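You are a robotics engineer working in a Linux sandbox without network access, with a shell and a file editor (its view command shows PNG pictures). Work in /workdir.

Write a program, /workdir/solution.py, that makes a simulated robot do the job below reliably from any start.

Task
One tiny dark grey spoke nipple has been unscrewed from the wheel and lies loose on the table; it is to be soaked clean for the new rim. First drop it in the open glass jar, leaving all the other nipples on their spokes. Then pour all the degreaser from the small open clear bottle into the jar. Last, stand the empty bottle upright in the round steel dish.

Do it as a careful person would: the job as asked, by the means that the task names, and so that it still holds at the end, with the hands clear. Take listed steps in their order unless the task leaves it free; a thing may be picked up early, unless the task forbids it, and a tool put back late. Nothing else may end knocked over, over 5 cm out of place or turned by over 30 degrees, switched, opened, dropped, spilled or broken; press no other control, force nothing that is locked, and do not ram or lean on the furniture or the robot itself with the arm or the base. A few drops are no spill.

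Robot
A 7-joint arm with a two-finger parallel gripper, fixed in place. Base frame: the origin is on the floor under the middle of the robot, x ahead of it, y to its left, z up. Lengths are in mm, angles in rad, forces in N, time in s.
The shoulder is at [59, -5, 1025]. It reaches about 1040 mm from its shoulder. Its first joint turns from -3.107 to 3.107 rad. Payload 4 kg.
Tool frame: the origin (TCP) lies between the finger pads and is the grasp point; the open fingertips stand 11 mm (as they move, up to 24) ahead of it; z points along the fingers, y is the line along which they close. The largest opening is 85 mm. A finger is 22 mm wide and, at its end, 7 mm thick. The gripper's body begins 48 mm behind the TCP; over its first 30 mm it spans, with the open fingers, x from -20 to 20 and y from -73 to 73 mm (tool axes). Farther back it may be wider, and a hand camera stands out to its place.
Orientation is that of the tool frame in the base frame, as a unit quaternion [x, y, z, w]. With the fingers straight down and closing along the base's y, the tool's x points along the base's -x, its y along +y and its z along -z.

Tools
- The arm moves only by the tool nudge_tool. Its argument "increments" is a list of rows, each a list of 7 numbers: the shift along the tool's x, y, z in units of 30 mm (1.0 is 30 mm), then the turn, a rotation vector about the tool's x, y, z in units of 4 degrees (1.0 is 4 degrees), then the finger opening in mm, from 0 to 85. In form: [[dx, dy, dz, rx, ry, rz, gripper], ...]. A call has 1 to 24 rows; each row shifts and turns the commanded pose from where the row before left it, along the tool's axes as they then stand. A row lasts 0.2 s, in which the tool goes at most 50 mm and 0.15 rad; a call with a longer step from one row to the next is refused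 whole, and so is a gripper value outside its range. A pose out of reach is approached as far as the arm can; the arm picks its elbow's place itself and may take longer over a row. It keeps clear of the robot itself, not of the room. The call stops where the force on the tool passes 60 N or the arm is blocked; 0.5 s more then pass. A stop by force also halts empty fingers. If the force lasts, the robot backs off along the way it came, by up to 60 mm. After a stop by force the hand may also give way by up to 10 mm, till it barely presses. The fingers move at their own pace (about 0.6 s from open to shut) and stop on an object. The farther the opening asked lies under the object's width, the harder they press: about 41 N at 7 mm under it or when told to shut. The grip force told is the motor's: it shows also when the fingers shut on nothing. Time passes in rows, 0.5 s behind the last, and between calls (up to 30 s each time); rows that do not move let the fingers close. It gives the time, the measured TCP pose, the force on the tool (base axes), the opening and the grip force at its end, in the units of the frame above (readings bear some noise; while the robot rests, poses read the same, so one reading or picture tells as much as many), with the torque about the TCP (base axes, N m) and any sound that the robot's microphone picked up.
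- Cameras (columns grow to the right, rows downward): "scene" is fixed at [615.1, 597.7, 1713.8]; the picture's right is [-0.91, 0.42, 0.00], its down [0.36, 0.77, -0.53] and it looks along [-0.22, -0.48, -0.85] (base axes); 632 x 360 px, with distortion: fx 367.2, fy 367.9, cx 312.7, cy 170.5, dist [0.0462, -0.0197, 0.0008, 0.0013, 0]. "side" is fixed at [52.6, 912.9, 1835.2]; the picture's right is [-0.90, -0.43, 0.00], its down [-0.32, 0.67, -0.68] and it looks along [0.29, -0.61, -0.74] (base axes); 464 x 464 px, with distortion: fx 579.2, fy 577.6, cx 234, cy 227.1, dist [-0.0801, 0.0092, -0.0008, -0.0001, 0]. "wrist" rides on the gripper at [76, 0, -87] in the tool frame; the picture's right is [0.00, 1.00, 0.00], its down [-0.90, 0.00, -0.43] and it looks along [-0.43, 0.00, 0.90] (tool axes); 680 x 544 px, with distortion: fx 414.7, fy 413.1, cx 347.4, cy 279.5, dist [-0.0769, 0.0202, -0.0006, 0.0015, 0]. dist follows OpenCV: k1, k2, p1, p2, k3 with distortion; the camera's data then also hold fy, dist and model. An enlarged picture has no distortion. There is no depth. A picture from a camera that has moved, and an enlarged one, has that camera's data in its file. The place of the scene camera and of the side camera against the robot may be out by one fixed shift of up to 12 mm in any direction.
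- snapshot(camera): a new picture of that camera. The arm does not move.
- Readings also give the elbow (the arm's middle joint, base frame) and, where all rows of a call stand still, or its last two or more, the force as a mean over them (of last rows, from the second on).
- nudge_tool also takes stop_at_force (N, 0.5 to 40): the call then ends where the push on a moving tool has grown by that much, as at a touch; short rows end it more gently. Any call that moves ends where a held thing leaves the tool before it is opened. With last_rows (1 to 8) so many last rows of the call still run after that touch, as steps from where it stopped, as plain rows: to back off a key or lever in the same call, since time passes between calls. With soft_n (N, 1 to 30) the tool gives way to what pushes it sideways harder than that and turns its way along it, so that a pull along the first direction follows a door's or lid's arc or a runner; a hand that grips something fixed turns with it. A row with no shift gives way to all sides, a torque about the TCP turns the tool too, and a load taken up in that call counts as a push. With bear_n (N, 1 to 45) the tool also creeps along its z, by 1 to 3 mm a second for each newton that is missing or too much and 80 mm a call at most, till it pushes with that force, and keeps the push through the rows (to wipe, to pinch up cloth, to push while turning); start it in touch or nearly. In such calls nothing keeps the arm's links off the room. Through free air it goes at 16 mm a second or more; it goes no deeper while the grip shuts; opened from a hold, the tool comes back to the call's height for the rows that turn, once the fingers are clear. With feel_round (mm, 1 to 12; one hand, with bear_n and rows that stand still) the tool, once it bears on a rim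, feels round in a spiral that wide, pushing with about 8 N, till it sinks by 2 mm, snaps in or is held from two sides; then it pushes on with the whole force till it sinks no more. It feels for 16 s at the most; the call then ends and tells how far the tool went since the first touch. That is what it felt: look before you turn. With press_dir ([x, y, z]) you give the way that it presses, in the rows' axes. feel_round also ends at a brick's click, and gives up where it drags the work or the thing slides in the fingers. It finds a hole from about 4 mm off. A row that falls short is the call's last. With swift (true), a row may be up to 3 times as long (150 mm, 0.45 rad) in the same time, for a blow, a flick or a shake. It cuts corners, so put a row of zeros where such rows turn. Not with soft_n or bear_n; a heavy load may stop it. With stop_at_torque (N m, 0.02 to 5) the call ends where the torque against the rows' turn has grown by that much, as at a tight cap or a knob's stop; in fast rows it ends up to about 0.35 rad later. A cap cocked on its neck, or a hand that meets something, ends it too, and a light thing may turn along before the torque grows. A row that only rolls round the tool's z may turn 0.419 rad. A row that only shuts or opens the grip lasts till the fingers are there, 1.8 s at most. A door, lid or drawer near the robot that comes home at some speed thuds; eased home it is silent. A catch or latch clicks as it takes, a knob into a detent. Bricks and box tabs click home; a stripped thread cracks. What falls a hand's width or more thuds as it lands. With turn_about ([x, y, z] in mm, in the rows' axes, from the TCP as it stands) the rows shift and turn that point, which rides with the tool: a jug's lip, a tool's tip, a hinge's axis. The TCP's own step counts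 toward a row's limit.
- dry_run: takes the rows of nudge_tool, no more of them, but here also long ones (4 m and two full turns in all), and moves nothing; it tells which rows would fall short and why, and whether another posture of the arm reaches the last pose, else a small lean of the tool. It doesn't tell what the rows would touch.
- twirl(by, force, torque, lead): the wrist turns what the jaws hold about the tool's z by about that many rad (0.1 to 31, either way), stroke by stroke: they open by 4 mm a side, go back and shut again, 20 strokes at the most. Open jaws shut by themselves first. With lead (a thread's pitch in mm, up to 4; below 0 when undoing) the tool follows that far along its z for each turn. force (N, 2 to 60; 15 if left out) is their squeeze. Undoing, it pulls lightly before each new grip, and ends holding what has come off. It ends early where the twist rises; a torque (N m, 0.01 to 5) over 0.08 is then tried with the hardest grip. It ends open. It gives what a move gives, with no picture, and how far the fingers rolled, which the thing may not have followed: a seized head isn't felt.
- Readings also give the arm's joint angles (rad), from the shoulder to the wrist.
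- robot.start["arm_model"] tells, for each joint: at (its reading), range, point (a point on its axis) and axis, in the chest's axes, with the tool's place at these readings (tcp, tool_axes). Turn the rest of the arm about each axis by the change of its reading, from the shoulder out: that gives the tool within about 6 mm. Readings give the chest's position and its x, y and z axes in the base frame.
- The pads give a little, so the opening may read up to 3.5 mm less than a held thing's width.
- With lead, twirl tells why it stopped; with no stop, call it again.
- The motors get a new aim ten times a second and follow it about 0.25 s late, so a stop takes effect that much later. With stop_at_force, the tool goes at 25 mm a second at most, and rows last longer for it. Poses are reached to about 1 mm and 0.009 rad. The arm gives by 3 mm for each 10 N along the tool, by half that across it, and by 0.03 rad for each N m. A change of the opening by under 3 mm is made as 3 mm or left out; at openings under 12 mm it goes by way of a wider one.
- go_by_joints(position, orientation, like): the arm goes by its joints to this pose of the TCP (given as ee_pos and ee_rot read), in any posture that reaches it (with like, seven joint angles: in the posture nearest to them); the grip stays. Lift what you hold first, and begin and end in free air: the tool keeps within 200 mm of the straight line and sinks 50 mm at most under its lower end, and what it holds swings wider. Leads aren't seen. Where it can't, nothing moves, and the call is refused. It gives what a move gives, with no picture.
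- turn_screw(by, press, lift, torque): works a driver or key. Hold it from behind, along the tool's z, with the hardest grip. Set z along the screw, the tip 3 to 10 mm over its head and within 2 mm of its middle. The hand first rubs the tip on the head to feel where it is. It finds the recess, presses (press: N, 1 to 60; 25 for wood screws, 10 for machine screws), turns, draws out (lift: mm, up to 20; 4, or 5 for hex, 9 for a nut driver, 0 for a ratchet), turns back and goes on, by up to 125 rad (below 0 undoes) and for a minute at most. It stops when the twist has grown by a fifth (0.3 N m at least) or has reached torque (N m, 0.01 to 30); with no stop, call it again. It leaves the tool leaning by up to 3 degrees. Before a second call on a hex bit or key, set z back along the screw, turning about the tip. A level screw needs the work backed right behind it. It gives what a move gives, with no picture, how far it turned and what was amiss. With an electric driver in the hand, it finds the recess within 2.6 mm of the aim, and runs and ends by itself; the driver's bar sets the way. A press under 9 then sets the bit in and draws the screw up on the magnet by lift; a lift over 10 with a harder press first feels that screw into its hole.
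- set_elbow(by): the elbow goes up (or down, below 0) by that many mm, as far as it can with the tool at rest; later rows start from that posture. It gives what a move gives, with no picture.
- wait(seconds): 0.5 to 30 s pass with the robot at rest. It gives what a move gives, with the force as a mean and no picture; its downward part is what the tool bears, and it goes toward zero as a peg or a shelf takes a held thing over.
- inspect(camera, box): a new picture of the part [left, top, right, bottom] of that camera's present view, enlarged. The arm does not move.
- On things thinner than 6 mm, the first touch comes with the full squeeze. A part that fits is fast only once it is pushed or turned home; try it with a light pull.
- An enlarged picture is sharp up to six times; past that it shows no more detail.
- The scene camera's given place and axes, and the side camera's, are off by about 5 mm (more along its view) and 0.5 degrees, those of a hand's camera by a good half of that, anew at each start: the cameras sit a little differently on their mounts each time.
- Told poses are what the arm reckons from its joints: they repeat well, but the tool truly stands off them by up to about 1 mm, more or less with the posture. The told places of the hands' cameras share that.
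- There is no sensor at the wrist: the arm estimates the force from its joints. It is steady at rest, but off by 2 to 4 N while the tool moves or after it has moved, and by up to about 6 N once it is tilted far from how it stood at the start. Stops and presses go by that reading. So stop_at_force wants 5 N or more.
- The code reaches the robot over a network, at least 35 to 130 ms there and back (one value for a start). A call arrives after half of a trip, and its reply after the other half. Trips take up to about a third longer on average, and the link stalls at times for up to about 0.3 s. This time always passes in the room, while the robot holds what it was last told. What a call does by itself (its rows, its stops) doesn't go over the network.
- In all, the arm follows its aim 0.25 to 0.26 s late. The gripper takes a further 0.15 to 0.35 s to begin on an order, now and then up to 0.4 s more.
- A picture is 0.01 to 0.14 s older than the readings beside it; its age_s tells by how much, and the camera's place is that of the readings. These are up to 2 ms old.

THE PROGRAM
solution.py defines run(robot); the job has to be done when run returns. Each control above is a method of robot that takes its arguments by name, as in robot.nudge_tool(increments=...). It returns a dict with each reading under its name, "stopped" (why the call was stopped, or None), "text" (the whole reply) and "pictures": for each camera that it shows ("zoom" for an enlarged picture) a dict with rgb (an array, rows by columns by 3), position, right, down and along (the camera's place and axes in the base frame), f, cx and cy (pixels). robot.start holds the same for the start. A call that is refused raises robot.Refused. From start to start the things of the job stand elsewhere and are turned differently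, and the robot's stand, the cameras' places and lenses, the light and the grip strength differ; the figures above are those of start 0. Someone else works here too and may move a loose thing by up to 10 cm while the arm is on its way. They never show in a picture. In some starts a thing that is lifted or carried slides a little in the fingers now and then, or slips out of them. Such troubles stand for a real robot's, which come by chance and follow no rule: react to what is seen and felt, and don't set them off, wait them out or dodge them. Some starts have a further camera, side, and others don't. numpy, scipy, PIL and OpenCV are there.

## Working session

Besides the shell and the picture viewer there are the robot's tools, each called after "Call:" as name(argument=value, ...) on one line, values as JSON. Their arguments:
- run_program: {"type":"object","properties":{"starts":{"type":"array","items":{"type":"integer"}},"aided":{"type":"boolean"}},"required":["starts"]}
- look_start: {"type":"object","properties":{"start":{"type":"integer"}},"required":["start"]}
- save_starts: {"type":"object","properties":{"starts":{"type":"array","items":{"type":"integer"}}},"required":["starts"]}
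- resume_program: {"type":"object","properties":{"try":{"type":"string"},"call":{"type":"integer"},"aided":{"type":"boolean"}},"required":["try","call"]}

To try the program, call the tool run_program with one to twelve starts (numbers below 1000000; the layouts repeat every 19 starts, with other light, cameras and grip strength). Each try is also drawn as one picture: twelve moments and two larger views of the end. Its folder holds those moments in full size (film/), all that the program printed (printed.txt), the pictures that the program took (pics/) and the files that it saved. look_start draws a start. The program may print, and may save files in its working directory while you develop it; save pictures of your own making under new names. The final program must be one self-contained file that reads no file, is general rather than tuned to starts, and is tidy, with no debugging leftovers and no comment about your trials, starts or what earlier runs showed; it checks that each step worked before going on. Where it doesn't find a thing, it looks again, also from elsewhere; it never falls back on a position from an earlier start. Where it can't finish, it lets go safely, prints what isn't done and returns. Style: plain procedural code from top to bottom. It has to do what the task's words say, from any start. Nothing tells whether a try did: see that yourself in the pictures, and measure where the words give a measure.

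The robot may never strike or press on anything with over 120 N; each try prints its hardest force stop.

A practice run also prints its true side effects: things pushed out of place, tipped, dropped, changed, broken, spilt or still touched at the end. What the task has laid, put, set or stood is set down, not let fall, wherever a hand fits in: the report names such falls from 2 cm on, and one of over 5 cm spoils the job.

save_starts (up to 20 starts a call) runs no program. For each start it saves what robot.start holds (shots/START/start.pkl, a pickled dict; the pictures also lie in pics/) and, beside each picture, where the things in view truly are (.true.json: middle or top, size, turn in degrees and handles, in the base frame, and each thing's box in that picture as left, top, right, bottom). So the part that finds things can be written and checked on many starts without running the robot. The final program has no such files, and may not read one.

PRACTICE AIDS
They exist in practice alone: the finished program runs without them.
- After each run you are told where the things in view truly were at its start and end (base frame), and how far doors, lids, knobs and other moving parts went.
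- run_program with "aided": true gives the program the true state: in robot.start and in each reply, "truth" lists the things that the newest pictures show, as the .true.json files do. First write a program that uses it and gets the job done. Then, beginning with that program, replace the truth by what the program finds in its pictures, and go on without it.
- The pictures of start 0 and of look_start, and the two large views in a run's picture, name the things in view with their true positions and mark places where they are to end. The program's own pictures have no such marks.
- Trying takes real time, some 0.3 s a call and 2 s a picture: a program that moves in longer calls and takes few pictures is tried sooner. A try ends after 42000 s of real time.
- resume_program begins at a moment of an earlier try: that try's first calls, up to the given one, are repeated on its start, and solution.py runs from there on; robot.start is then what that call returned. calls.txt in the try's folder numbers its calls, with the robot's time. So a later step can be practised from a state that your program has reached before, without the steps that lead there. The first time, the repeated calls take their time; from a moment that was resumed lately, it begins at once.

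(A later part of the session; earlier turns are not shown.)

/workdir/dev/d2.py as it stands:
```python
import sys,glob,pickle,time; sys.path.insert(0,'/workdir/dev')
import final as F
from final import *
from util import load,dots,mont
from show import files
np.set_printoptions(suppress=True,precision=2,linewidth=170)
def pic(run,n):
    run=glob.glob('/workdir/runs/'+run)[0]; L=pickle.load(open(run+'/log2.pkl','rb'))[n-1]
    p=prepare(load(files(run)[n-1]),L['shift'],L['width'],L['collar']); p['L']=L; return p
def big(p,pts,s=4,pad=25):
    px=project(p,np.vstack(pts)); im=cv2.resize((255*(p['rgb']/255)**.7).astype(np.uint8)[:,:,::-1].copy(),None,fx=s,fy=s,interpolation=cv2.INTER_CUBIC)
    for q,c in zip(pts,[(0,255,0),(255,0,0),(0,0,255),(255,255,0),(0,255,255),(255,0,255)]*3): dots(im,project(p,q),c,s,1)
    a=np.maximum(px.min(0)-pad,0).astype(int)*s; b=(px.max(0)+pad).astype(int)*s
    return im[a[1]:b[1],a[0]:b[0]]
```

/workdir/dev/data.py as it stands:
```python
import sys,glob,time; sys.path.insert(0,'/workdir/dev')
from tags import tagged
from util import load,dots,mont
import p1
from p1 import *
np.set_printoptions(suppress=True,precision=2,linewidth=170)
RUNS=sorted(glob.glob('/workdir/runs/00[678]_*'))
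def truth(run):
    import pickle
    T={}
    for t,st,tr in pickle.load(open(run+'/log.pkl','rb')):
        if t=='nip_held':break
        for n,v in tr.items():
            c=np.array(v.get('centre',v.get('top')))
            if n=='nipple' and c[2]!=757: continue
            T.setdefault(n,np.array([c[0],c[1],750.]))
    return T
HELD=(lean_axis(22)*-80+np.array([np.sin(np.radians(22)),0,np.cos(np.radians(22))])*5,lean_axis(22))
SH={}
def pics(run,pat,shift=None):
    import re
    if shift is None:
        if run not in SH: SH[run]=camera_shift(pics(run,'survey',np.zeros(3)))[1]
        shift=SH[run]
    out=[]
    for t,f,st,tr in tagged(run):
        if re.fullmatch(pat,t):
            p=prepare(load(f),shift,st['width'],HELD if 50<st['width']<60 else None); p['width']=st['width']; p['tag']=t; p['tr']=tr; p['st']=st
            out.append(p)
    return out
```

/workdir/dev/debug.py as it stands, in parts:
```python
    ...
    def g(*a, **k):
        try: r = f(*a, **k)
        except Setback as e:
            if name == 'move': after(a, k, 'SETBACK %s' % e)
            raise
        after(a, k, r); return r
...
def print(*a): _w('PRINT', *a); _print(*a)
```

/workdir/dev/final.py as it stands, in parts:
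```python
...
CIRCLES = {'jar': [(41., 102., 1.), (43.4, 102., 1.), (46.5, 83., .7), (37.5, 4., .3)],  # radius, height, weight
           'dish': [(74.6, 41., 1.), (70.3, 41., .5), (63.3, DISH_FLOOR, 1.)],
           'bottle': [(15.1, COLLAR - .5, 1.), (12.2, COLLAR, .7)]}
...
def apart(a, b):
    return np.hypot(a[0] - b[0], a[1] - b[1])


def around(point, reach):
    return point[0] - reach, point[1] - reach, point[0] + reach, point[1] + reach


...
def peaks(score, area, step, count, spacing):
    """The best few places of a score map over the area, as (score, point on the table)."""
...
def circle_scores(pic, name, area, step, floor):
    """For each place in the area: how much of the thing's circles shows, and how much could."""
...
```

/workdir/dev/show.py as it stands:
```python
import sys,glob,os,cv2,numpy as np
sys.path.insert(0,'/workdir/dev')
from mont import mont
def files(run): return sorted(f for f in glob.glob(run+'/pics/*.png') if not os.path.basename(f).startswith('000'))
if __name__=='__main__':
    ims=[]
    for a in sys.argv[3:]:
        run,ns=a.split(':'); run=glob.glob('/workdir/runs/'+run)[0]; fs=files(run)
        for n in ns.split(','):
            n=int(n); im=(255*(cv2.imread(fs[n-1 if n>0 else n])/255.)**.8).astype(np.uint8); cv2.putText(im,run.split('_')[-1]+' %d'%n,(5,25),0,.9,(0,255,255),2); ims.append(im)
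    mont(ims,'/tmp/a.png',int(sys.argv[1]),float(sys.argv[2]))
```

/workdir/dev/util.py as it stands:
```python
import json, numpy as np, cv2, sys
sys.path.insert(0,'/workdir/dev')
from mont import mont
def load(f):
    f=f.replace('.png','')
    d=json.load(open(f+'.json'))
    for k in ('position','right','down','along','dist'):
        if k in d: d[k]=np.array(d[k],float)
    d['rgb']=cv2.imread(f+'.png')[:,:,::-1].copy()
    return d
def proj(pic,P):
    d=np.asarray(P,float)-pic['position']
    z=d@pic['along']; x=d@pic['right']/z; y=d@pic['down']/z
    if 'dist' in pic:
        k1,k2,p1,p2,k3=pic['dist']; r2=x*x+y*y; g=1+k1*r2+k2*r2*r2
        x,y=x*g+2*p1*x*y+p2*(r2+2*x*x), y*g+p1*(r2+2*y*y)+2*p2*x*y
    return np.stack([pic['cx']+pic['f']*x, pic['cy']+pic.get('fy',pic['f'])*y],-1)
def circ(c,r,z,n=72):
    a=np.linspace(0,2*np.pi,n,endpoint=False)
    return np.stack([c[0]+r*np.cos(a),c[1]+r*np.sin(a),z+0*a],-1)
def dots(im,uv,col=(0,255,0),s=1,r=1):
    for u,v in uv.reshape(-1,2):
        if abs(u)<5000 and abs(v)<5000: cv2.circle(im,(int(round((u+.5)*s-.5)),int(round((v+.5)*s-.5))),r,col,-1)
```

View /tmp/a.png

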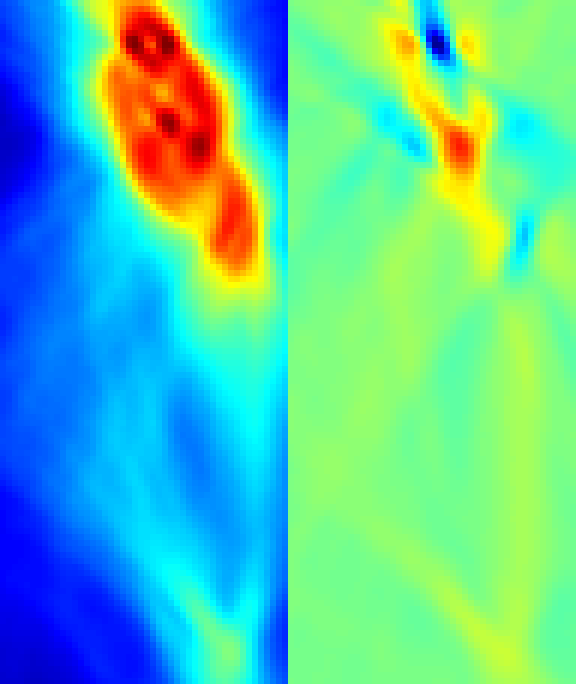

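```bash
cd /workdir/dev && cat > t18.py <<'E'
import data, d2
from d2 import *
P=[]
for run in data.RUNS:
    T=data.truth(run)
    for p in data.pics(run,'survey|over_bottle|over_jar|nip_high|jar_high|jar_low|pour_45|bot_pre'):
        if not run.endswith('start7') or p['tag']=='survey': P.append((p,T['jar']))
P+=[(pic('010*',n),np.array([537,134,750.])) for n in (7,22,28,30,32,34,36)]
for C in (F.CIRCLES['jar'],[(41,102,1),(43.5,102,1),(44,89,.6),(46.5,85,.6),(49.5,71,.8),(49,1,.4)],[(41,102,1),(43.5,102,1),(45.5,87,.6),(49.5,71,1),(49,1,.5)],[(41,102,1),(43.5,102,1),(46.5,85,.7),(49.5,71,1),(49,1,.7)]):
    F.CIRCLES['jar']=C; o=[]
    for p,jar in P:
        v=circle_scores(p,'jar',around(jar,1),1,0)[1].mean()
        f,vis=circle_scores(p,'jar',around(jar,125),1,0); sc=f/np.maximum(vis,.5)
        pk=peaks(sc,around(jar,125),1,8,6)
        far=max([s for s,q in peaks(sc,around(jar,125),1,3,35) if apart(q,jar)>30]); near=max([s for s,q in pk if 6<apart(q,jar)]+[0]); tr=max([s for s,q in pk if apart(q,jar)<=6]+[0])
        o.append((v,pk[0][0],apart(pk[0][1],jar),far,tr-near))
    o=np.array(o); g=o[:,0]>.5; acc=o[:,1]>.42
    print(len(o),g.sum(),'score min/5%%/med %s'%np.percentile(o[g,1],[0,5,50]),'accepted',acc.sum(),'err>6:',np.sort(o[acc&(o[:,2]>6),2]).round(),'false',np.sort(o[:,3])[-4:],'margin',np.percentile(o[g,4],[0,5,50]))
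E
python3 t18.py
```

```text
168 101 score min/5%/med [0.24 0.39 0.71] accepted 112 err>6: [ 6.  6.  6.  6.  6.  7.  8.  8.  8.  9.  9.  9.  9.  9.  9.  9.  9.  9.  9.  9. 10. 10. 11. 11. 11. 12. 12. 12. 13. 13. 14. 16. 16. 25.] false [0.34 0.35 0.39 0.4 ] margin [-0.32 -0.04  0.06]
168 99 score min/5%/med [0.23 0.36 0.74] accepted 108 err>6: [] false [0.28 0.28 0.35 0.36] margin [0.01 0.06 0.17]
168 100 score min/5%/med [0.26 0.37 0.71] accepted 110 err>6: [] false [0.28 0.29 0.33 0.34] margin [-0.04  0.07  0.18]
168 101 score min/5%/med [0.27 0.36 0.7 ] accepted 110 err>6: [] false [0.25 0.26 0.31 0.31] margin [-0.11  0.08  0.18]
```

```bash
cd /workdir && python3 - <<'E'
import json,glob,collections,numpy as np
D=collections.defaultdict(list)
for i in range(19):
    seen={}
    for f in glob.glob(f'shots/{i}/**/*.true.json',recursive=True):
        d=json.load(open(f)); d=d if isinstance(d,list) else d.get('things',d.get('truth'))
        for t in d:
            if 'spoke' in t['name']: continue
            seen[t['name']]=t
    for n,t in seen.items(): D[n].append([*t.get('centre',t.get('top')),*(t.get('size') or [0,0,0])[:3],(t.get('foot_top_z') or [0,0])[1]])
for n,v in D.items():
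    try: v=np.array(v,float); print(n,len(v),v[:,:2].min(0),v[:,:2].max(0),'size',v[:,3:6].max(0),'top',v[:,6].max())
    except Exception as e: print(n,v[0])
E
```

```text
glass jar 19 [476. -98.] [697. 206.] size [100. 100. 103.] top 853.0
bottle of degreaser 19 [ 422. -307.] [681. 109.] size [ 58.  58. 158.] top 908.0
nipple dish [519. 421. 764.  94.  94.   0.]
steel parts dish 2 [427. 446.] [484. 535.] size [150. 146.  42.] top 792.0
```

View /workdir/runs/010_start7/film.png

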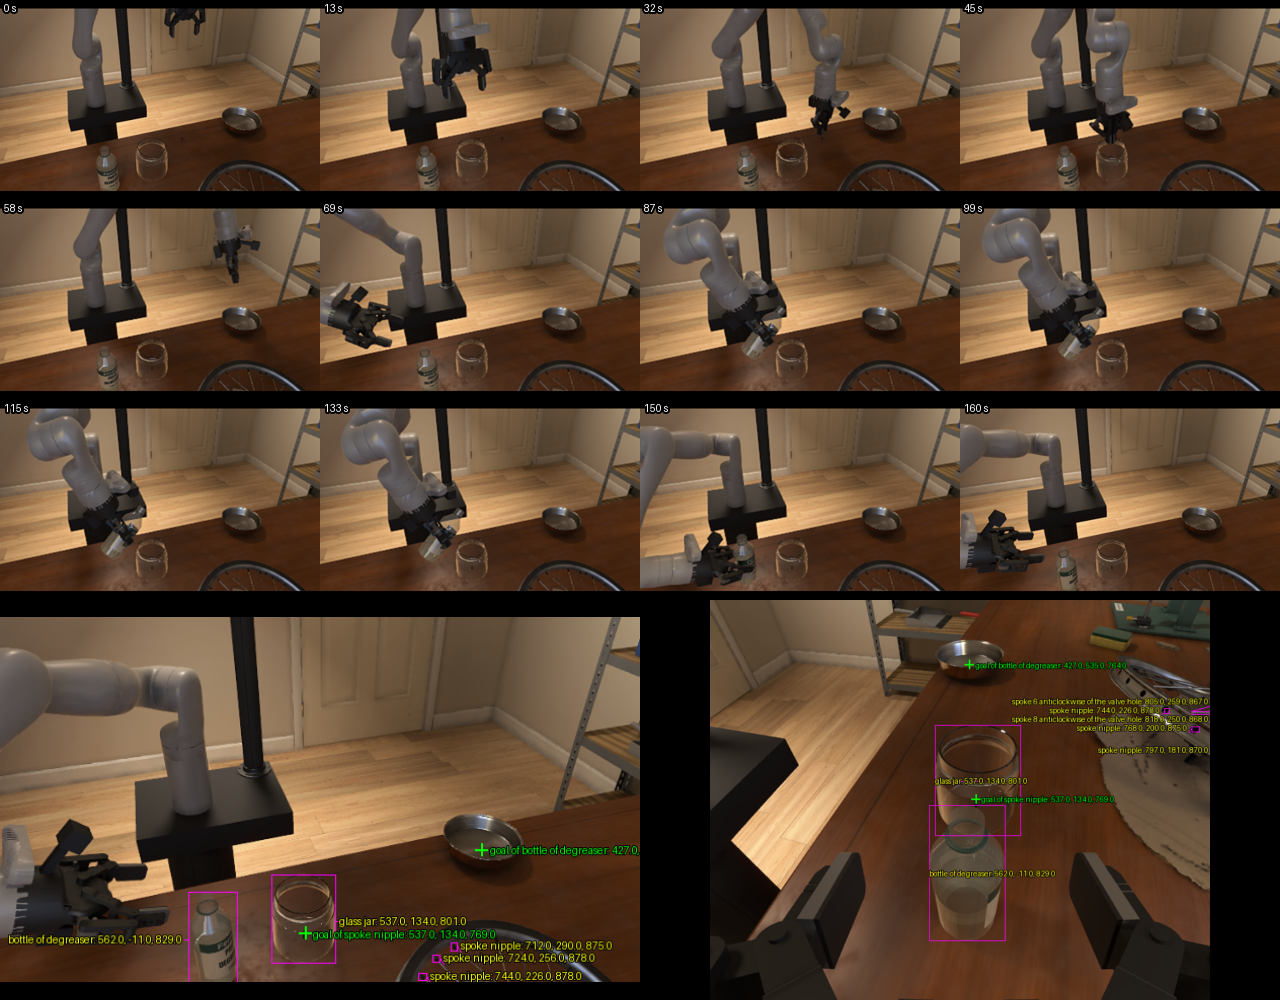

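```bash
cd /workdir && cat -n dev/final.py | sed -n 1,480p
```

```text
     1	"""Drop the loose spoke nipple in the jar, pour the degreaser on it, stand the bottle in the dish.
     2	
     3	Everything is found with the hand camera, and looked at again just before it is touched.
     4	Lengths are in mm and angles in degrees. A pose of the hand is [x, y, z, heading, pitch]: the
     5	fingers point at `heading` in plan and `pitch` below level, and close along a level line.
     6	"""
     7	from types import SimpleNamespace
     8	
     9	import cv2
    10	import numpy as np
    11	from scipy import optimize
    12	from scipy.spatial.transform import Rotation
    13	
    14	UP = np.array([0., 0., 1.])
    15	TABLE = 750.
    16	WORK_AREA = (280., -520., 860., 780.)        # x0, y0, x1, y1: the part of the table within reach
    17	
    18	# The things. Heights are taken from what they stand on.
    19	JAR_RIM, JAR_FLOOR = 103., 4.
    20	DISH_RIM, DISH_FLOOR = 42., 14.
    21	COLLAR, MOUTH = 140.5, 158.                  # the bottle's green collar and its lip
    22	BOTTLE_PROFILE = ([0, 108, 137, 138, 143, 144, 158], [29, 29, 13, 15, 15, 12, 12])      # heights, radii
    23	NIPPLE_LENGTH = 14.
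    24	CIRCLES = {'jar': [(41., 102., 1.), (43.4, 102., 1.), (46.5, 83., .7), (37.5, 4., .3)],  # radius, height, weight
    25	           'dish': [(74.6, 41., 1.), (70.3, 41., .5), (63.3, DISH_FLOOR, 1.)],
    26	           'bottle': [(15.1, COLLAR - .5, 1.), (12.2, COLLAR, .7)]}
    27	BULK = {'jar': [(50., JAR_RIM)], 'dish': [(76., DISH_RIM)], 'bottle': [(29., 125.), (16., MOUTH)]}
    28	SEEN = {'jar': .46, 'dish': .4, 'bottle': .58, 'nipple': .27, 'collar': .62}             # scores that count
    29	
    30	# The robot.
    31	SHOULDER = np.array([60., 0., 1025.])
    32	UPPER_ARM, FOREARM, HAND = 421., 314., 309.
    33	CAMERA_AT, CAMERA_LEAN = np.array([76.2, 0., -85.7]), 25.47
    34	FINGERTIP = 24.
    35	OPEN_FINGER = [((-11, 42.6, -23), (-11, 42.6, 6)), ((-7, 42.6, 11), (7, 42.6, 11)),      # edges, tool frame
    36	               ((11, 43.6, 7.5), (11, 48, 7.5)), ((11, 44, -26.5), (11, 48, -26.5)),
    37	               ((11, 44, -24), (11, 44, 5)), ((11, 49, -24), (11, 49, 5))]
    38	
    39	# The way of working.
    40	HOVER = 205.                                 # the fingers pass over everything at this height
    41	CARRY = 125.                                 # and the bottle's foot at this one
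    42	GRIP_HEIGHT, GRIP_PITCH, GRIP_DEPTH = 70., 22., 5.
    43	HELD_WIDTH = {'nipple': 1.5, 'bottle': 49.}  # a narrower grip has lost the thing
    44	ATTEMPTS = 7
    45	
    46	
    47	class Setback(Exception):
    48	    """A step went wrong; the hand withdraws and the step begins again."""
    49	
    50	
    51	# ---------------------------------------------------------------- geometry
    52	
    53	def ahead(heading):
    54	    return np.array([np.cos(np.radians(heading)), np.sin(np.radians(heading)), 0.])
    55	
    56	
    57	def bearing(point):
    58	    return np.degrees(np.arctan2(point[1] - SHOULDER[1], point[0] - SHOULDER[0]))
    59	
    60	
    61	def apart(a, b):
    62	    return np.hypot(a[0] - b[0], a[1] - b[1])
    63	
    64	
    65	def around(point, reach):
    66	    return point[0] - reach, point[1] - reach, point[0] + reach, point[1] + reach
    67	
    68	
    69	def circle(centre, axis, radius, n=24):
    70	    a = np.cross(axis, [.36, .8, .48])
    71	    a /= np.linalg.norm(a)
    72	    t = np.linspace(0, 2 * np.pi, n, endpoint=False)[:, None]
    73	    return centre + radius * (np.cos(t) * a + np.sin(t) * np.cross(axis, a))
    74	
    75	
    76	def axes(heading, pitch):
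    77	    """The tool's axes, as columns, with the camera on the upper side."""
    78	    c, s = np.cos(np.radians(pitch)), np.sin(np.radians(pitch))
    79	    x, z = ahead(heading) * s + UP * c, ahead(heading) * c - UP * s
    80	    return np.column_stack([x, np.cross(z, x), z])
    81	
    82	
    83	def pose_with(point, place, heading, pitch):
    84	    """The pose that puts a point of the tool frame at a place."""
    85	    return np.array([*(place - axes(heading, pitch) @ point), heading, pitch])
    86	
    87	
    88	def bottle_frame(collar):
    89	    """The held bottle's foot and axis in the tool frame.
    90	
    91	    `collar` is the collar's centre in that frame, followed by the pitch at which the bottle is upright.
    92	    """
    93	    axis = axes(0, collar[3]).T @ UP
    94	    return collar[:3] - axis * COLLAR, axis
    95	
    96	
    97	def fresh_collar():
    98	    return np.array([*axes(0, GRIP_PITCH).T @ [GRIP_DEPTH, 0, COLLAR - GRIP_HEIGHT], GRIP_PITCH])
    99	
   100	
   101	def hand_points(opening):
   102	    """Points all over the fingers, the gripper's body, the wrist and the camera, in the tool frame."""
   103	    half = opening / 2
   104	    sections = ((22, 11, half + 9), (0, 11, half + 12), (-20, 18, half + 28),
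   105	                (-35, 20, 66), (-48, 20, 73), (-62, 20, 73), (-78, 20, 73))
   106	    points = [(x, y, z) for z, deep, wide in sections for x in (-deep, deep)
   107	              for y in np.linspace(-wide, wide, 9) if z < -30 or abs(y) >= half]
   108	    points += [(x, y, z) for x in (55, 75, 97) for y in (-20, 0, 20) for z in (-74, -95, -120)]
   109	    points += [(78, y, z) for y in (-48, -24, 0, 24, 48) for z in (-135, -175)]
   110	    return np.vstack([points] + [circle(UP * z, UP, 40 if z > -140 else 50, 12) for z in range(-80, -360, -20)])
   111	
   112	
   113	def clearance(pose, hand, places, target):
   114	    """The least gap between the hand's points and the things other than the target."""
   115	    points, gap = pose[:3] + hand @ axes(pose[3], pose[4]).T, np.inf
   116	    for name in BULK.keys() & places.keys() - {target}:
   117	        for radius, height in BULK[name]:
   118	            side, over = apart(points.T, places[name]) - radius, points[:, 2] - places[name][2] - height
   119	            gap = min(gap, np.where((side > 0) & (over > 0), np.hypot(side, over), np.maximum(side, over)).min())
   120	    return gap
   121	
   122	
   123	def strain(pose):
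   124	    """0 for a pose that the arm takes with ease, about 1 at the end of its reach or of a joint."""
   125	    along = axes(pose[3], pose[4])[:, 2]
   126	    wrist = pose[:3] - HAND * along - SHOULDER
   127	    span = np.linalg.norm(wrist)
   128	    out = wrist / span
   129	    up = (UP - out * out[2]) / np.linalg.norm(UP - out * out[2])
   130	    part = np.clip((span ** 2 + UPPER_ARM ** 2 - FOREARM ** 2) / (2 * span), -UPPER_ARM, UPPER_ARM)
   131	    elbow = out * part + up * np.sqrt(UPPER_ARM ** 2 - part ** 2)
   132	    bend = np.degrees(np.arccos(np.clip((wrist - elbow) @ along / np.linalg.norm(wrist - elbow), -1, 1)))
   133	    lean = np.degrees(np.arcsin(np.clip(elbow[:2] @ out[:2] / np.linalg.norm(out[:2]) / UPPER_ARM, -1, 1)))
   134	    return max((span - 620) / 105, (400 - span) / 120, (bend - 90) / 24, (35 - bend) / 30, (25 - lean) / 25, 0)
   135	
   136	
   137	def view_pose(point, distance, heading):
   138	    """An easy pose from which the camera looks nearly straight down at a point, past the fingers."""
   139	    options = []
   140	    for pitch in range(52, 100, 4):
   141	        for aim in (2, 8, 14):
   142	            dip = pitch + CAMERA_LEAN - aim
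   143	            pose = pose_with(CAMERA_AT, point - axes(heading, dip)[:, 2] * distance, heading, pitch)
   144	            options.append((strain(pose) + abs(dip - 90) / 50 + abs(aim - 8) / 100, pose))
   145	    return min(options, key=lambda option: option[0])[1]
   146	
   147	
   148	def side_view_pose(point, height, heading, side, collar):
   149	    """A pose from which the camera sees a point to one side of the held bottle."""
   150	    pitch = collar[3] + 28
   151	    line = axes(heading, pitch + CAMERA_LEAN) @ [.1, .48 * side, 1]
   152	    return pose_with(CAMERA_AT, point + line * height / line[2], heading, pitch)
   153	
   154	
   155	def top_pose(place, heading, height):
   156	    return np.array([place[0], place[1], TABLE + height, heading, 90.])
   157	
   158	
   159	def side_pose(place, heading, back=0., up=0.):
   160	    """The hand round a bottle that stands at a place, or drawn back and up from there."""
   161	    return np.array([*(place - ahead(heading) * (GRIP_DEPTH + back) + UP * (GRIP_HEIGHT + up)), heading, GRIP_PITCH])
   162	
   163	
   164	def pour_pose(jar, heading, tilt, collar, high=False):
   165	    """The tilted bottle with its lip over the jar, as low as the rim allows, or `high`: all above the rim."""
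   166	    R = axes(heading, collar[3] + tilt)
   167	    foot, axis = bottle_frame(collar)
   168	    under = np.cross(axis, [0, 1, 0])
   169	    heights = np.arange(0, MOUTH + 1, 2.)
   170	    underside = foot + np.outer(heights, axis) + np.outer(np.interp(heights, *BOTTLE_PROFILE), under)
   171	    lip = underside[-1]
   172	    aim = jar - ahead(heading) * np.interp(tilt, [90, 130], [12, 4])
   173	    points = aim + (np.vstack([underside, hand_points(58)]) - lip) @ R.T
   174	    over_jar = points if high else points[apart(points.T, jar) < 64]
   175	    rise = JAR_RIM + (20 if high else 10) + jar[2] - over_jar[:, 2].min()
   176	    return pose_with(lip, aim + UP * rise, heading, collar[3] + tilt)
   177	
   178	
   179	# ---------------------------------------------------------------- pictures
   180	
   181	def prepare(pic, shift, width, collar):
   182	    """Add the tool's pose and the mask of what is in view to a picture, and correct its camera's place."""
   183	    pic = dict(pic)
   184	    c, s = np.cos(np.radians(CAMERA_LEAN)), np.sin(np.radians(CAMERA_LEAN))
   185	    R = np.column_stack([-s * pic['along'] - c * pic['down'], pic['right'], c * pic['along'] - s * pic['down']])
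   186	    pic['tool'] = pic['position'] - R @ CAMERA_AT, R
   187	    pic['position'] = pic['position'] + R @ shift
   188	    pic['free'] = unhidden(pic, width, collar)
   189	    return pic
   190	
   191	
   192	def project(pic, points):
   193	    """Pixel places of points of the base frame; those out of view land outside the picture."""
   194	    d = points - pic['position']
   195	    depth = np.maximum(d @ pic['along'], 1e-3)
   196	    x, y = np.clip(d @ pic['right'] / depth, -1.3, 1.3), np.clip(d @ pic['down'] / depth, -1.3, 1.3)
   197	    if 'dist' in pic:
   198	        k1, k2, p1, p2, k3 = pic['dist']
   199	        r2 = x * x + y * y
   200	        g = 1 + r2 * (k1 + r2 * (k2 + r2 * k3))
   201	        x, y = (x * g + 2 * p1 * x * y + p2 * (r2 + 2 * x * x),
   202	                y * g + 2 * p2 * x * y + p1 * (r2 + 2 * y * y))
   203	    return np.stack([pic['cx'] + pic['f'] * x, pic['cy'] + pic.get('fy', pic['f']) * y], -1)
   204	
   205	
   206	def project_tool(pic, points):
   207	    """Pixel places of points of the tool frame."""
   208	    p, R = pic['tool']
   209	    return project(pic, p + np.asarray(points, float) @ R.T)
   210	
   211	
   212	def plan_pixels(pic, area, height, step):
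   213	    """For a level grid over the area (rows along x, columns along y), its pixel places."""
   214	    x, y = np.meshgrid(np.arange(area[0], area[2], step), np.arange(area[1], area[3], step), indexing='ij')
   215	    return project(pic, np.stack([x, y, np.full_like(x, TABLE + height)], -1))
   216	
   217	
   218	def unhidden(pic, width, collar):
   219	    """1 where the hand camera sees past the fingers and past a held bottle, else 0."""
   220	    mask = np.zeros(pic['rgb'].shape[:2], np.uint8)
   221	    mask[2:-2, 2:-2] = 1
   222	    half, tip = width / 2, FINGERTIP - 13 * (width / 85) ** 2
   223	    solids = [[(x, y, z) for x in (-20, 22) for y in (-40, 40) for z in (-55, -44)]]
   224	    for side in (-1, 1):
   225	        solids.append([(x, side * (half + y), z) for x in (-13, 13) for y in (-3, 16) for z in (-30, tip + 4)])
   226	        solids.append([(x, side * y, z) for x in (-20, 20) for y, z in
   227	                       ((half - 3, tip - 36), (half + 22, tip - 24), (80, -40), (half - 12, -48))])
   228	    if collar is not None:
   229	        foot, axis = bottle_frame(collar)
   230	        for rings in (((0, 31), (108, 31), (COLLAR, 16)), ((COLLAR, 13), (MOUTH, 13))):
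   231	            solids.append(np.vstack([circle(foot + axis * height, axis, radius) for height, radius in rings]))
   232	    for points in solids:
   233	        cv2.fillConvexPoly(mask, cv2.convexHull(project_tool(pic, points).astype(np.int32)), 0)
   234	    return mask.astype(np.float32)
   235	
   236	
   237	def sample(image, pixels):
   238	    u, v = pixels[..., 0].astype(np.float32), pixels[..., 1].astype(np.float32)
   239	    return cv2.remap(image, u, v, cv2.INTER_LINEAR, borderMode=cv2.BORDER_REPLICATE)
   240	
   241	
   242	def tones(rgb, blur):
   243	    """Log brightness and greenness (against the reddish table) of a picture."""
   244	    r, g, b = cv2.split(cv2.GaussianBlur(rgb.astype(np.float32), (0, 0), blur) + 12)
   245	    return np.log(r + g + b), np.log(g / r)
   246	
   247	
   248	def slopes(image):
   249	    return cv2.Sobel(image, cv2.CV_32F, 0, 1, scale=1 / 8), cv2.Sobel(image, cv2.CV_32F, 1, 0, scale=1 / 8)
   250	
   251	
   252	def edge_field(bright, green, faint):
   253	    """Edges as (cos, sin) of twice their normal's angle, of a length that saturates at 1."""
   254	    (la, lb), (ca, cb) = slopes(bright), slopes(2 * green)
   255	    aa, bb, ab = la * la + ca * ca, lb * lb + cb * cb, la * lb + ca * cb
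   256	    power = aa + bb
   257	    grain = np.median(power[power > 0]) if power.any() else 0
   258	    norm = power + faint ** 2 + 6 * grain
   259	    return (aa - bb) / norm, 2 * ab / norm
   260	
   261	
   262	def correlate(image, kernel):
   263	    return cv2.filter2D(image.astype(np.float32), -1, kernel.astype(np.float32), borderType=cv2.BORDER_CONSTANT)
   264	
   265	
   266	def peaks(score, area, step, count, spacing):
   267	    """The best few places of a score map over the area, as (score, point on the table)."""
   268	    score, result = score.copy(), []
   269	    for _ in range(count):
   270	        i, j = np.unravel_index(np.argmax(score), score.shape)
   271	        result.append((float(score[i, j]), np.array([area[0] + i * step, area[1] + j * step, TABLE])))
   272	        cv2.circle(score, (int(j), int(i)), int(spacing / step), -1., -1)
   273	    return result
   274	
   275	
   276	def polish(score, start, steps):
   277	    """Climb from `start` to the nearest top of a score."""
   278	    simplex = start + np.vstack([np.zeros(len(start)), np.diag(steps)])
   279	    return optimize.minimize(lambda x: -score(x), start, method='Nelder-Mead',
   280	                             options={'initial_simplex': simplex, 'xatol': .02, 'fatol': 1e-4}).x
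   281	
   282	
   283	def camera_shift(pic):
   284	    """From the edges of the open fingers: a score, and how far the camera sits off its told place."""
   285	    edges = np.array([np.linspace(a, b, 8) * [1, side, 1] for a, b in OPEN_FINGER for side in (-1, 1)])
   286	    field = np.dstack(edge_field(*tones(pic['rgb'], .8), .04))
   287	    soft, sharp = cv2.GaussianBlur(field, (0, 0), 2.5), cv2.GaussianBlur(field, (0, 0), 1)
   288	
   289	    def score(shifts, field):
   290	        pixels = project_tool(pic, edges - np.reshape(shifts, (-1, 1, 1, 3)))
   291	        line = pixels[:, :, -1] - pixels[:, :, 0]
   292	        angle = 2 * np.arctan2(line[..., 1], -line[..., 0])
   293	        seen = sample(field, pixels.reshape(len(pixels), -1, 2)).reshape(pixels.shape).mean(2)
   294	        return np.mean(seen[..., 0] * np.cos(angle) + seen[..., 1] * np.sin(angle), axis=1)
   295	
   296	    shifts, results = np.mgrid[-12:12.1, -10:10.1, -18:18.1:1.5].reshape(3, -1).T, []
   297	    for shift in shifts[np.argsort(-score(shifts, soft))[:5]]:
   298	        shift = polish(lambda s: score(s, soft)[0], shift, [.7] * 3)
   299	        shift = polish(lambda s: score(s, sharp)[0], shift, [.3] * 3)
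   300	        results.append((score(shift, sharp)[0], shift))
   301	    return max(results, key=lambda result: result[0])
   302	
   303	
   304	def circle_scores(pic, name, area, step, floor):
   305	    """For each place in the area: how much of the thing's circles shows, and how much could."""
   306	    pad = int(np.ceil((CIRCLES[name][0][0] + 8) / step))
   307	    wide = (area[0] - pad * step, area[1] - pad * step, area[2] + pad * step, area[3] + pad * step)
   308	    a, b = np.mgrid[-pad:pad + 1, -pad:pad + 1] * step
   309	    rho, phi = np.hypot(a, b), np.arctan2(b, a)
   310	    bright, green = tones(pic['rgb'], .8)
   311	    total = sum(weight for _, _, weight in CIRCLES[name])
   312	    found, visible = 0, 0
   313	    for i, (radius, height, weight) in enumerate(CIRCLES[name]):
   314	        pixels = plan_pixels(pic, wide, floor + height, step)
   315	        seen = sample(pic['free'], pixels)
   316	        ring = np.exp(-.5 * ((rho - radius) / max(.7, .7 * step)) ** 2)
   317	        ring *= weight / total / ring.sum()
   318	        if name == 'bottle':
   319	            # The collar is greener than what lies outside and inside it.
   320	            ga, gb = slopes(sample(green, pixels))
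   321	            norm = (1 if i else -1) * seen / np.sqrt(ga * ga + gb * gb + (.012 * step) ** 2)
   322	            found = found + correlate(ga * norm, ring * np.cos(phi)) + correlate(gb * norm, ring * np.sin(phi))
   323	        else:
   324	            c, s = edge_field(sample(bright, pixels), sample(green, pixels), .015 * step)
   325	            found = found + correlate(c * seen, ring * np.cos(2 * phi)) + correlate(s * seen, ring * np.sin(2 * phi))
   326	        visible = visible + correlate(seen, ring)
   327	    return found[pad:-pad, pad:-pad], visible[pad:-pad, pad:-pad]
   328	
   329	
   330	def find_round(pics, name, area, step, least, floor=0.):
   331	    """Score and place of the jar, dish or bottle; `least` is how much must be in view for a full score."""
   332	    maps = [circle_scores(pic, name, area, step, floor) for pic in pics]
   333	    score = sum(found for found, _ in maps) / np.maximum(sum(visible for _, visible in maps), least)
   334	    value, place = peaks(score, area, step, 1, 0)[0]
   335	    return value, place + UP * floor
   336	
   337	
   338	def find_specks(pics, area, places):
   339	    """Small dark spots that stand alone on the table, and at the same place in several views."""
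   340	    total, views = 0, 0
   341	    a, b = np.mgrid[-13:14, -13:14]
   342	    ring = (np.abs(np.hypot(a, b) - 12) < .7).astype(np.uint8)
   343	    for pic in pics:
   344	        pixels = plan_pixels(pic, area, NIPPLE_LENGTH * .5, 1.)
   345	        spot = cv2.GaussianBlur(np.log(sample(pic['rgb'][..., 0].astype(np.float32), pixels) + 12), (0, 0), 1.6)
   346	        depth = cv2.erode(spot, ring) - spot
   347	        clutter = cv2.dilate(spot, ring) - cv2.erode(spot, ring)
   348	        free = pic['free'].copy()
   349	        for name in BULK.keys() & places.keys():
   350	            outline = np.vstack([circle(places[name] + UP * h, UP, r) for r, top in BULK[name] for h in (0, top)])
   351	            cv2.fillConvexPoly(free, cv2.convexHull(project(pic, outline).astype(np.int32)), 0)
   352	        seen = cv2.erode(sample(free, pixels), np.ones((9, 9), np.uint8))
   353	        alone = np.clip(depth, 0, .3) / (1 + (clutter / .35) ** 2)
   354	        total, views = total + seen * cv2.dilate(alone, np.ones((5, 5), np.uint8)), views + seen
   355	    best = peaks(cv2.GaussianBlur(total / (views + .5), (0, 0), 1.5), area, 1., 4, 20)
   356	    return [place for score, place in best if score > .05]
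   357	
   358	
   359	def nipple_shape(pic, middle, direction, scale):
   360	    """A small picture of the silhouette of a nipple whose head points in `direction`."""
   361	    shape = np.zeros((4 * 131, 4 * 131), np.uint8)
   362	    for part in (((-7, 2.), (3.5, 2.)), ((2.8, 2.), (4.3, 3.), (7, 3.))):
   363	        points = np.vstack([circle(middle + direction * along, direction, radius) for along, radius in part])
   364	        pixels = (project(pic, points) - project(pic, middle)) * scale + 65.5
   365	        cv2.fillConvexPoly(shape, cv2.convexHull(np.int32(pixels * 4)), 255)
   366	    return cv2.resize(shape, (131, 131), interpolation=cv2.INTER_AREA).astype(np.float32) / 255
   367	
   368	
   369	def find_nipple(pic, near, reach, floor=0.):
   370	    """Fit the outline of a standing or lying nipple, with nothing attached, in an enlarged picture.
   371	
   372	    Gives the score, the place on the table, and the heading in which it lies (None if it stands).
   373	    """
   374	    scale = min(1., 5. * ((near - pic['position']) @ pic['along']) / pic['f'])
   375	    small = cv2.resize(pic['rgb'], None, fx=scale, fy=scale, interpolation=cv2.INTER_AREA)
   376	    seen = cv2.resize(pic['free'], small.shape[1::-1], interpolation=cv2.INTER_NEAREST)
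   377	    c, s = (part * seen for part in edge_field(*tones(small, .8), .025))
   378	    area, best = around(near, reach), (-1., near, None)
   379	    for heading in [None, *range(0, 360, 15)]:
   380	        direction, height = (UP, floor + NIPPLE_LENGTH / 2) if heading is None else (ahead(heading), floor + 2.5)
   381	        shape = nipple_shape(pic, near + UP * height, direction, scale)
   382	        ga, gb = slopes(cv2.GaussianBlur(shape, (0, 0), .8))
   383	        size = np.hypot(ga, gb) + 1e-9
   384	        away = cv2.distanceTransform((shape < .5).astype(np.uint8), cv2.DIST_L2, 3)
   385	        margin = (away > 4) & (away < 14)
   386	        score = (correlate(c, (ga * ga - gb * gb) / size) + correlate(s, 2 * ga * gb / size)) / size.sum()
   387	        score -= correlate(np.hypot(c, s), margin / margin.sum())
   388	        pixels = (plan_pixels(pic, area, height, .2) + .5) * scale - .5
   389	        value, place = peaks(sample(score * seen, pixels), area, .2, 1, 0)[0]
   390	        if value > best[0]:
   391	            best = (value, place, heading)
   392	    return best
   393	
   394	
   395	def fit_collar(pic, guess, spread):
   396	    """Fit the collar of a bottle between the fingers, within `spread` of a guess: the score and the fit."""
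   397	    ga, gb = slopes(tones(pic['rgb'], 1.5)[1])
   398	    sharp = np.dstack([gb, ga]) / np.sqrt(ga * ga + gb * gb + .004 ** 2)[..., None]
   399	    soft = cv2.GaussianBlur(sharp, (0, 0), 3)
   400	    t = np.linspace(0, 2 * np.pi, 72, endpoint=False)
   401	
   402	    def score(fits, field):
   403	        fits = np.atleast_2d(fits)
   404	        axis = bottle_frame(fits[0])[1]
   405	        rim = np.outer(np.cos(t), np.cross([0, 1, 0], axis)) + np.outer(np.sin(t), [0, 1, 0])
   406	        flank = np.outer(rim @ (CAMERA_AT - guess[:3]) > 15, axis * 1.6)
   407	        pixels = project_tool(pic, fits[:, None, None, :3] + np.array([rim * 15.1 - flank, rim * 12.2]))
   408	        along = np.roll(pixels, -1, 2) - np.roll(pixels, 1, 2)
   409	        normal = along[..., ::-1] * [1, -1] / (np.linalg.norm(along, axis=-1, keepdims=True) + 1e-9)
   410	        normal *= np.sign(np.sum(normal * (pixels - pixels.mean(2, keepdims=True))))
   411	        rise = np.sum(sample(field, pixels.reshape(len(fits), -1, 2)).reshape(pixels.shape) * normal, -1).mean(2)
   412	        return (.5 * rise[:, 1] - rise[:, 0]) / 1.5
   413	
   414	    fits = guess + np.mgrid[-spread:spread + .1, -6:6.1:1.5, -10:10.1, 0:1].reshape(4, -1).T
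   415	    results = []
   416	    for fit in fits[np.argsort(-score(fits, soft))[:4]]:
   417	        fit = polish(lambda f: score(f, soft)[0], fit, [1, 1, 1, 6])
   418	        fit = polish(lambda f: score(f, sharp)[0], fit, [.3, .3, .3, 2])
   419	        results.append((score(fit, sharp)[0], fit))
   420	    return max(results, key=lambda result: result[0])
   421	
   422	
   423	def bottle_tint(pic, collar):
   424	    """How green the held bottle's body looks: the degreaser tints it."""
   425	    foot, axis = bottle_frame(collar)
   426	    body = np.array([circle(foot + axis * height, axis, radius) for height in (40, 55, 70, 85) for radius in (6, 14)])
   427	    return sample(tones(pic['rgb'], 2)[1], project_tool(pic, body)).mean()
   428	
   429	
   430	# ---------------------------------------------------------------- moving
   431	
   432	def tool(arm):
   433	    return np.array(arm.now['ee_pos'], float), Rotation.from_quat(arm.now['ee_rot']).as_matrix()
   434	
   435	
   436	def here(arm):
   437	    p, R = tool(arm)
   438	    heading = np.degrees(np.arctan2(R[0, 1], -R[1, 1]))
   439	    heading += 360 * round((arm.heading - heading) / 360)
   440	    return np.array([*p, heading, np.degrees(np.arctan2(-R[2, 2], R[:, 2] @ ahead(heading)))])
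   441	
   442	
   443	def rows_through(arm, poses):
   444	    (p, R), rows = tool(arm), []
   445	    for pose in poses:
   446	        goal = axes(pose[3], pose[4])
   447	        turn = np.degrees(Rotation.from_matrix(R.T @ goal).as_rotvec())
   448	        rows.append(np.r_[R.T @ (pose[:3] - p) / 30, turn / 4, arm.opening].tolist())
   449	        p, R = pose[:3], goal
   450	    return rows
   451	
   452	
   453	def move(arm, *stops, speed=200., touch=None):
   454	    """Take the hand through the stops, easing in and out. With `touch` it ends at that force: True if so."""
   455	    way = np.array([here(arm), *stops])
   456	    legs = np.diff(way, axis=0)
   457	    rows = np.maximum(np.linalg.norm(legs[:, :3], axis=1) / .2, np.linalg.norm(legs[:, 3:], axis=1) / .03) / speed
   458	    at = np.r_[0, np.cumsum(rows + 1e-6)]
   459	    calls = int(np.ceil(at[-1] / 22))
   460	    count = np.arange(1, np.ceil(at[-1] / calls) + 3)
   461	    pace = np.tile(np.minimum(3, np.minimum(count, count[::-1])), calls)
   462	    poses = np.column_stack([np.interp(np.cumsum(pace) / pace.sum() * at[-1], at, column) for column in way.T])
   463	    options = {'stop_at_force': touch} if touch else {}
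   464	    for part in np.split(poses, calls):
   465	        arm.now = arm.robot.nudge_tool(increments=rows_through(arm, part), **options)
   466	        arm.heading = part[-1, 3]
   467	        check_grip(arm)
   468	        miss = here(arm) - part[-1]
   469	        if arm.now['stopped'] and touch:
   470	            return True
   471	        if arm.now['stopped'] or np.linalg.norm(miss[:3]) > 10 or np.linalg.norm(miss[3:]) > 5:
   472	            raise Setback(f"the arm did not get there ({arm.now['stopped'] or 'out of reach'})")
   473	    return False
   474	
   475	
   476	def grip(arm, opening):
   477	    arm.opening = opening
   478	    arm.now = arm.robot.nudge_tool(increments=[[0, 0, 0, 0, 0, 0, opening]])
   479	
   480	
```

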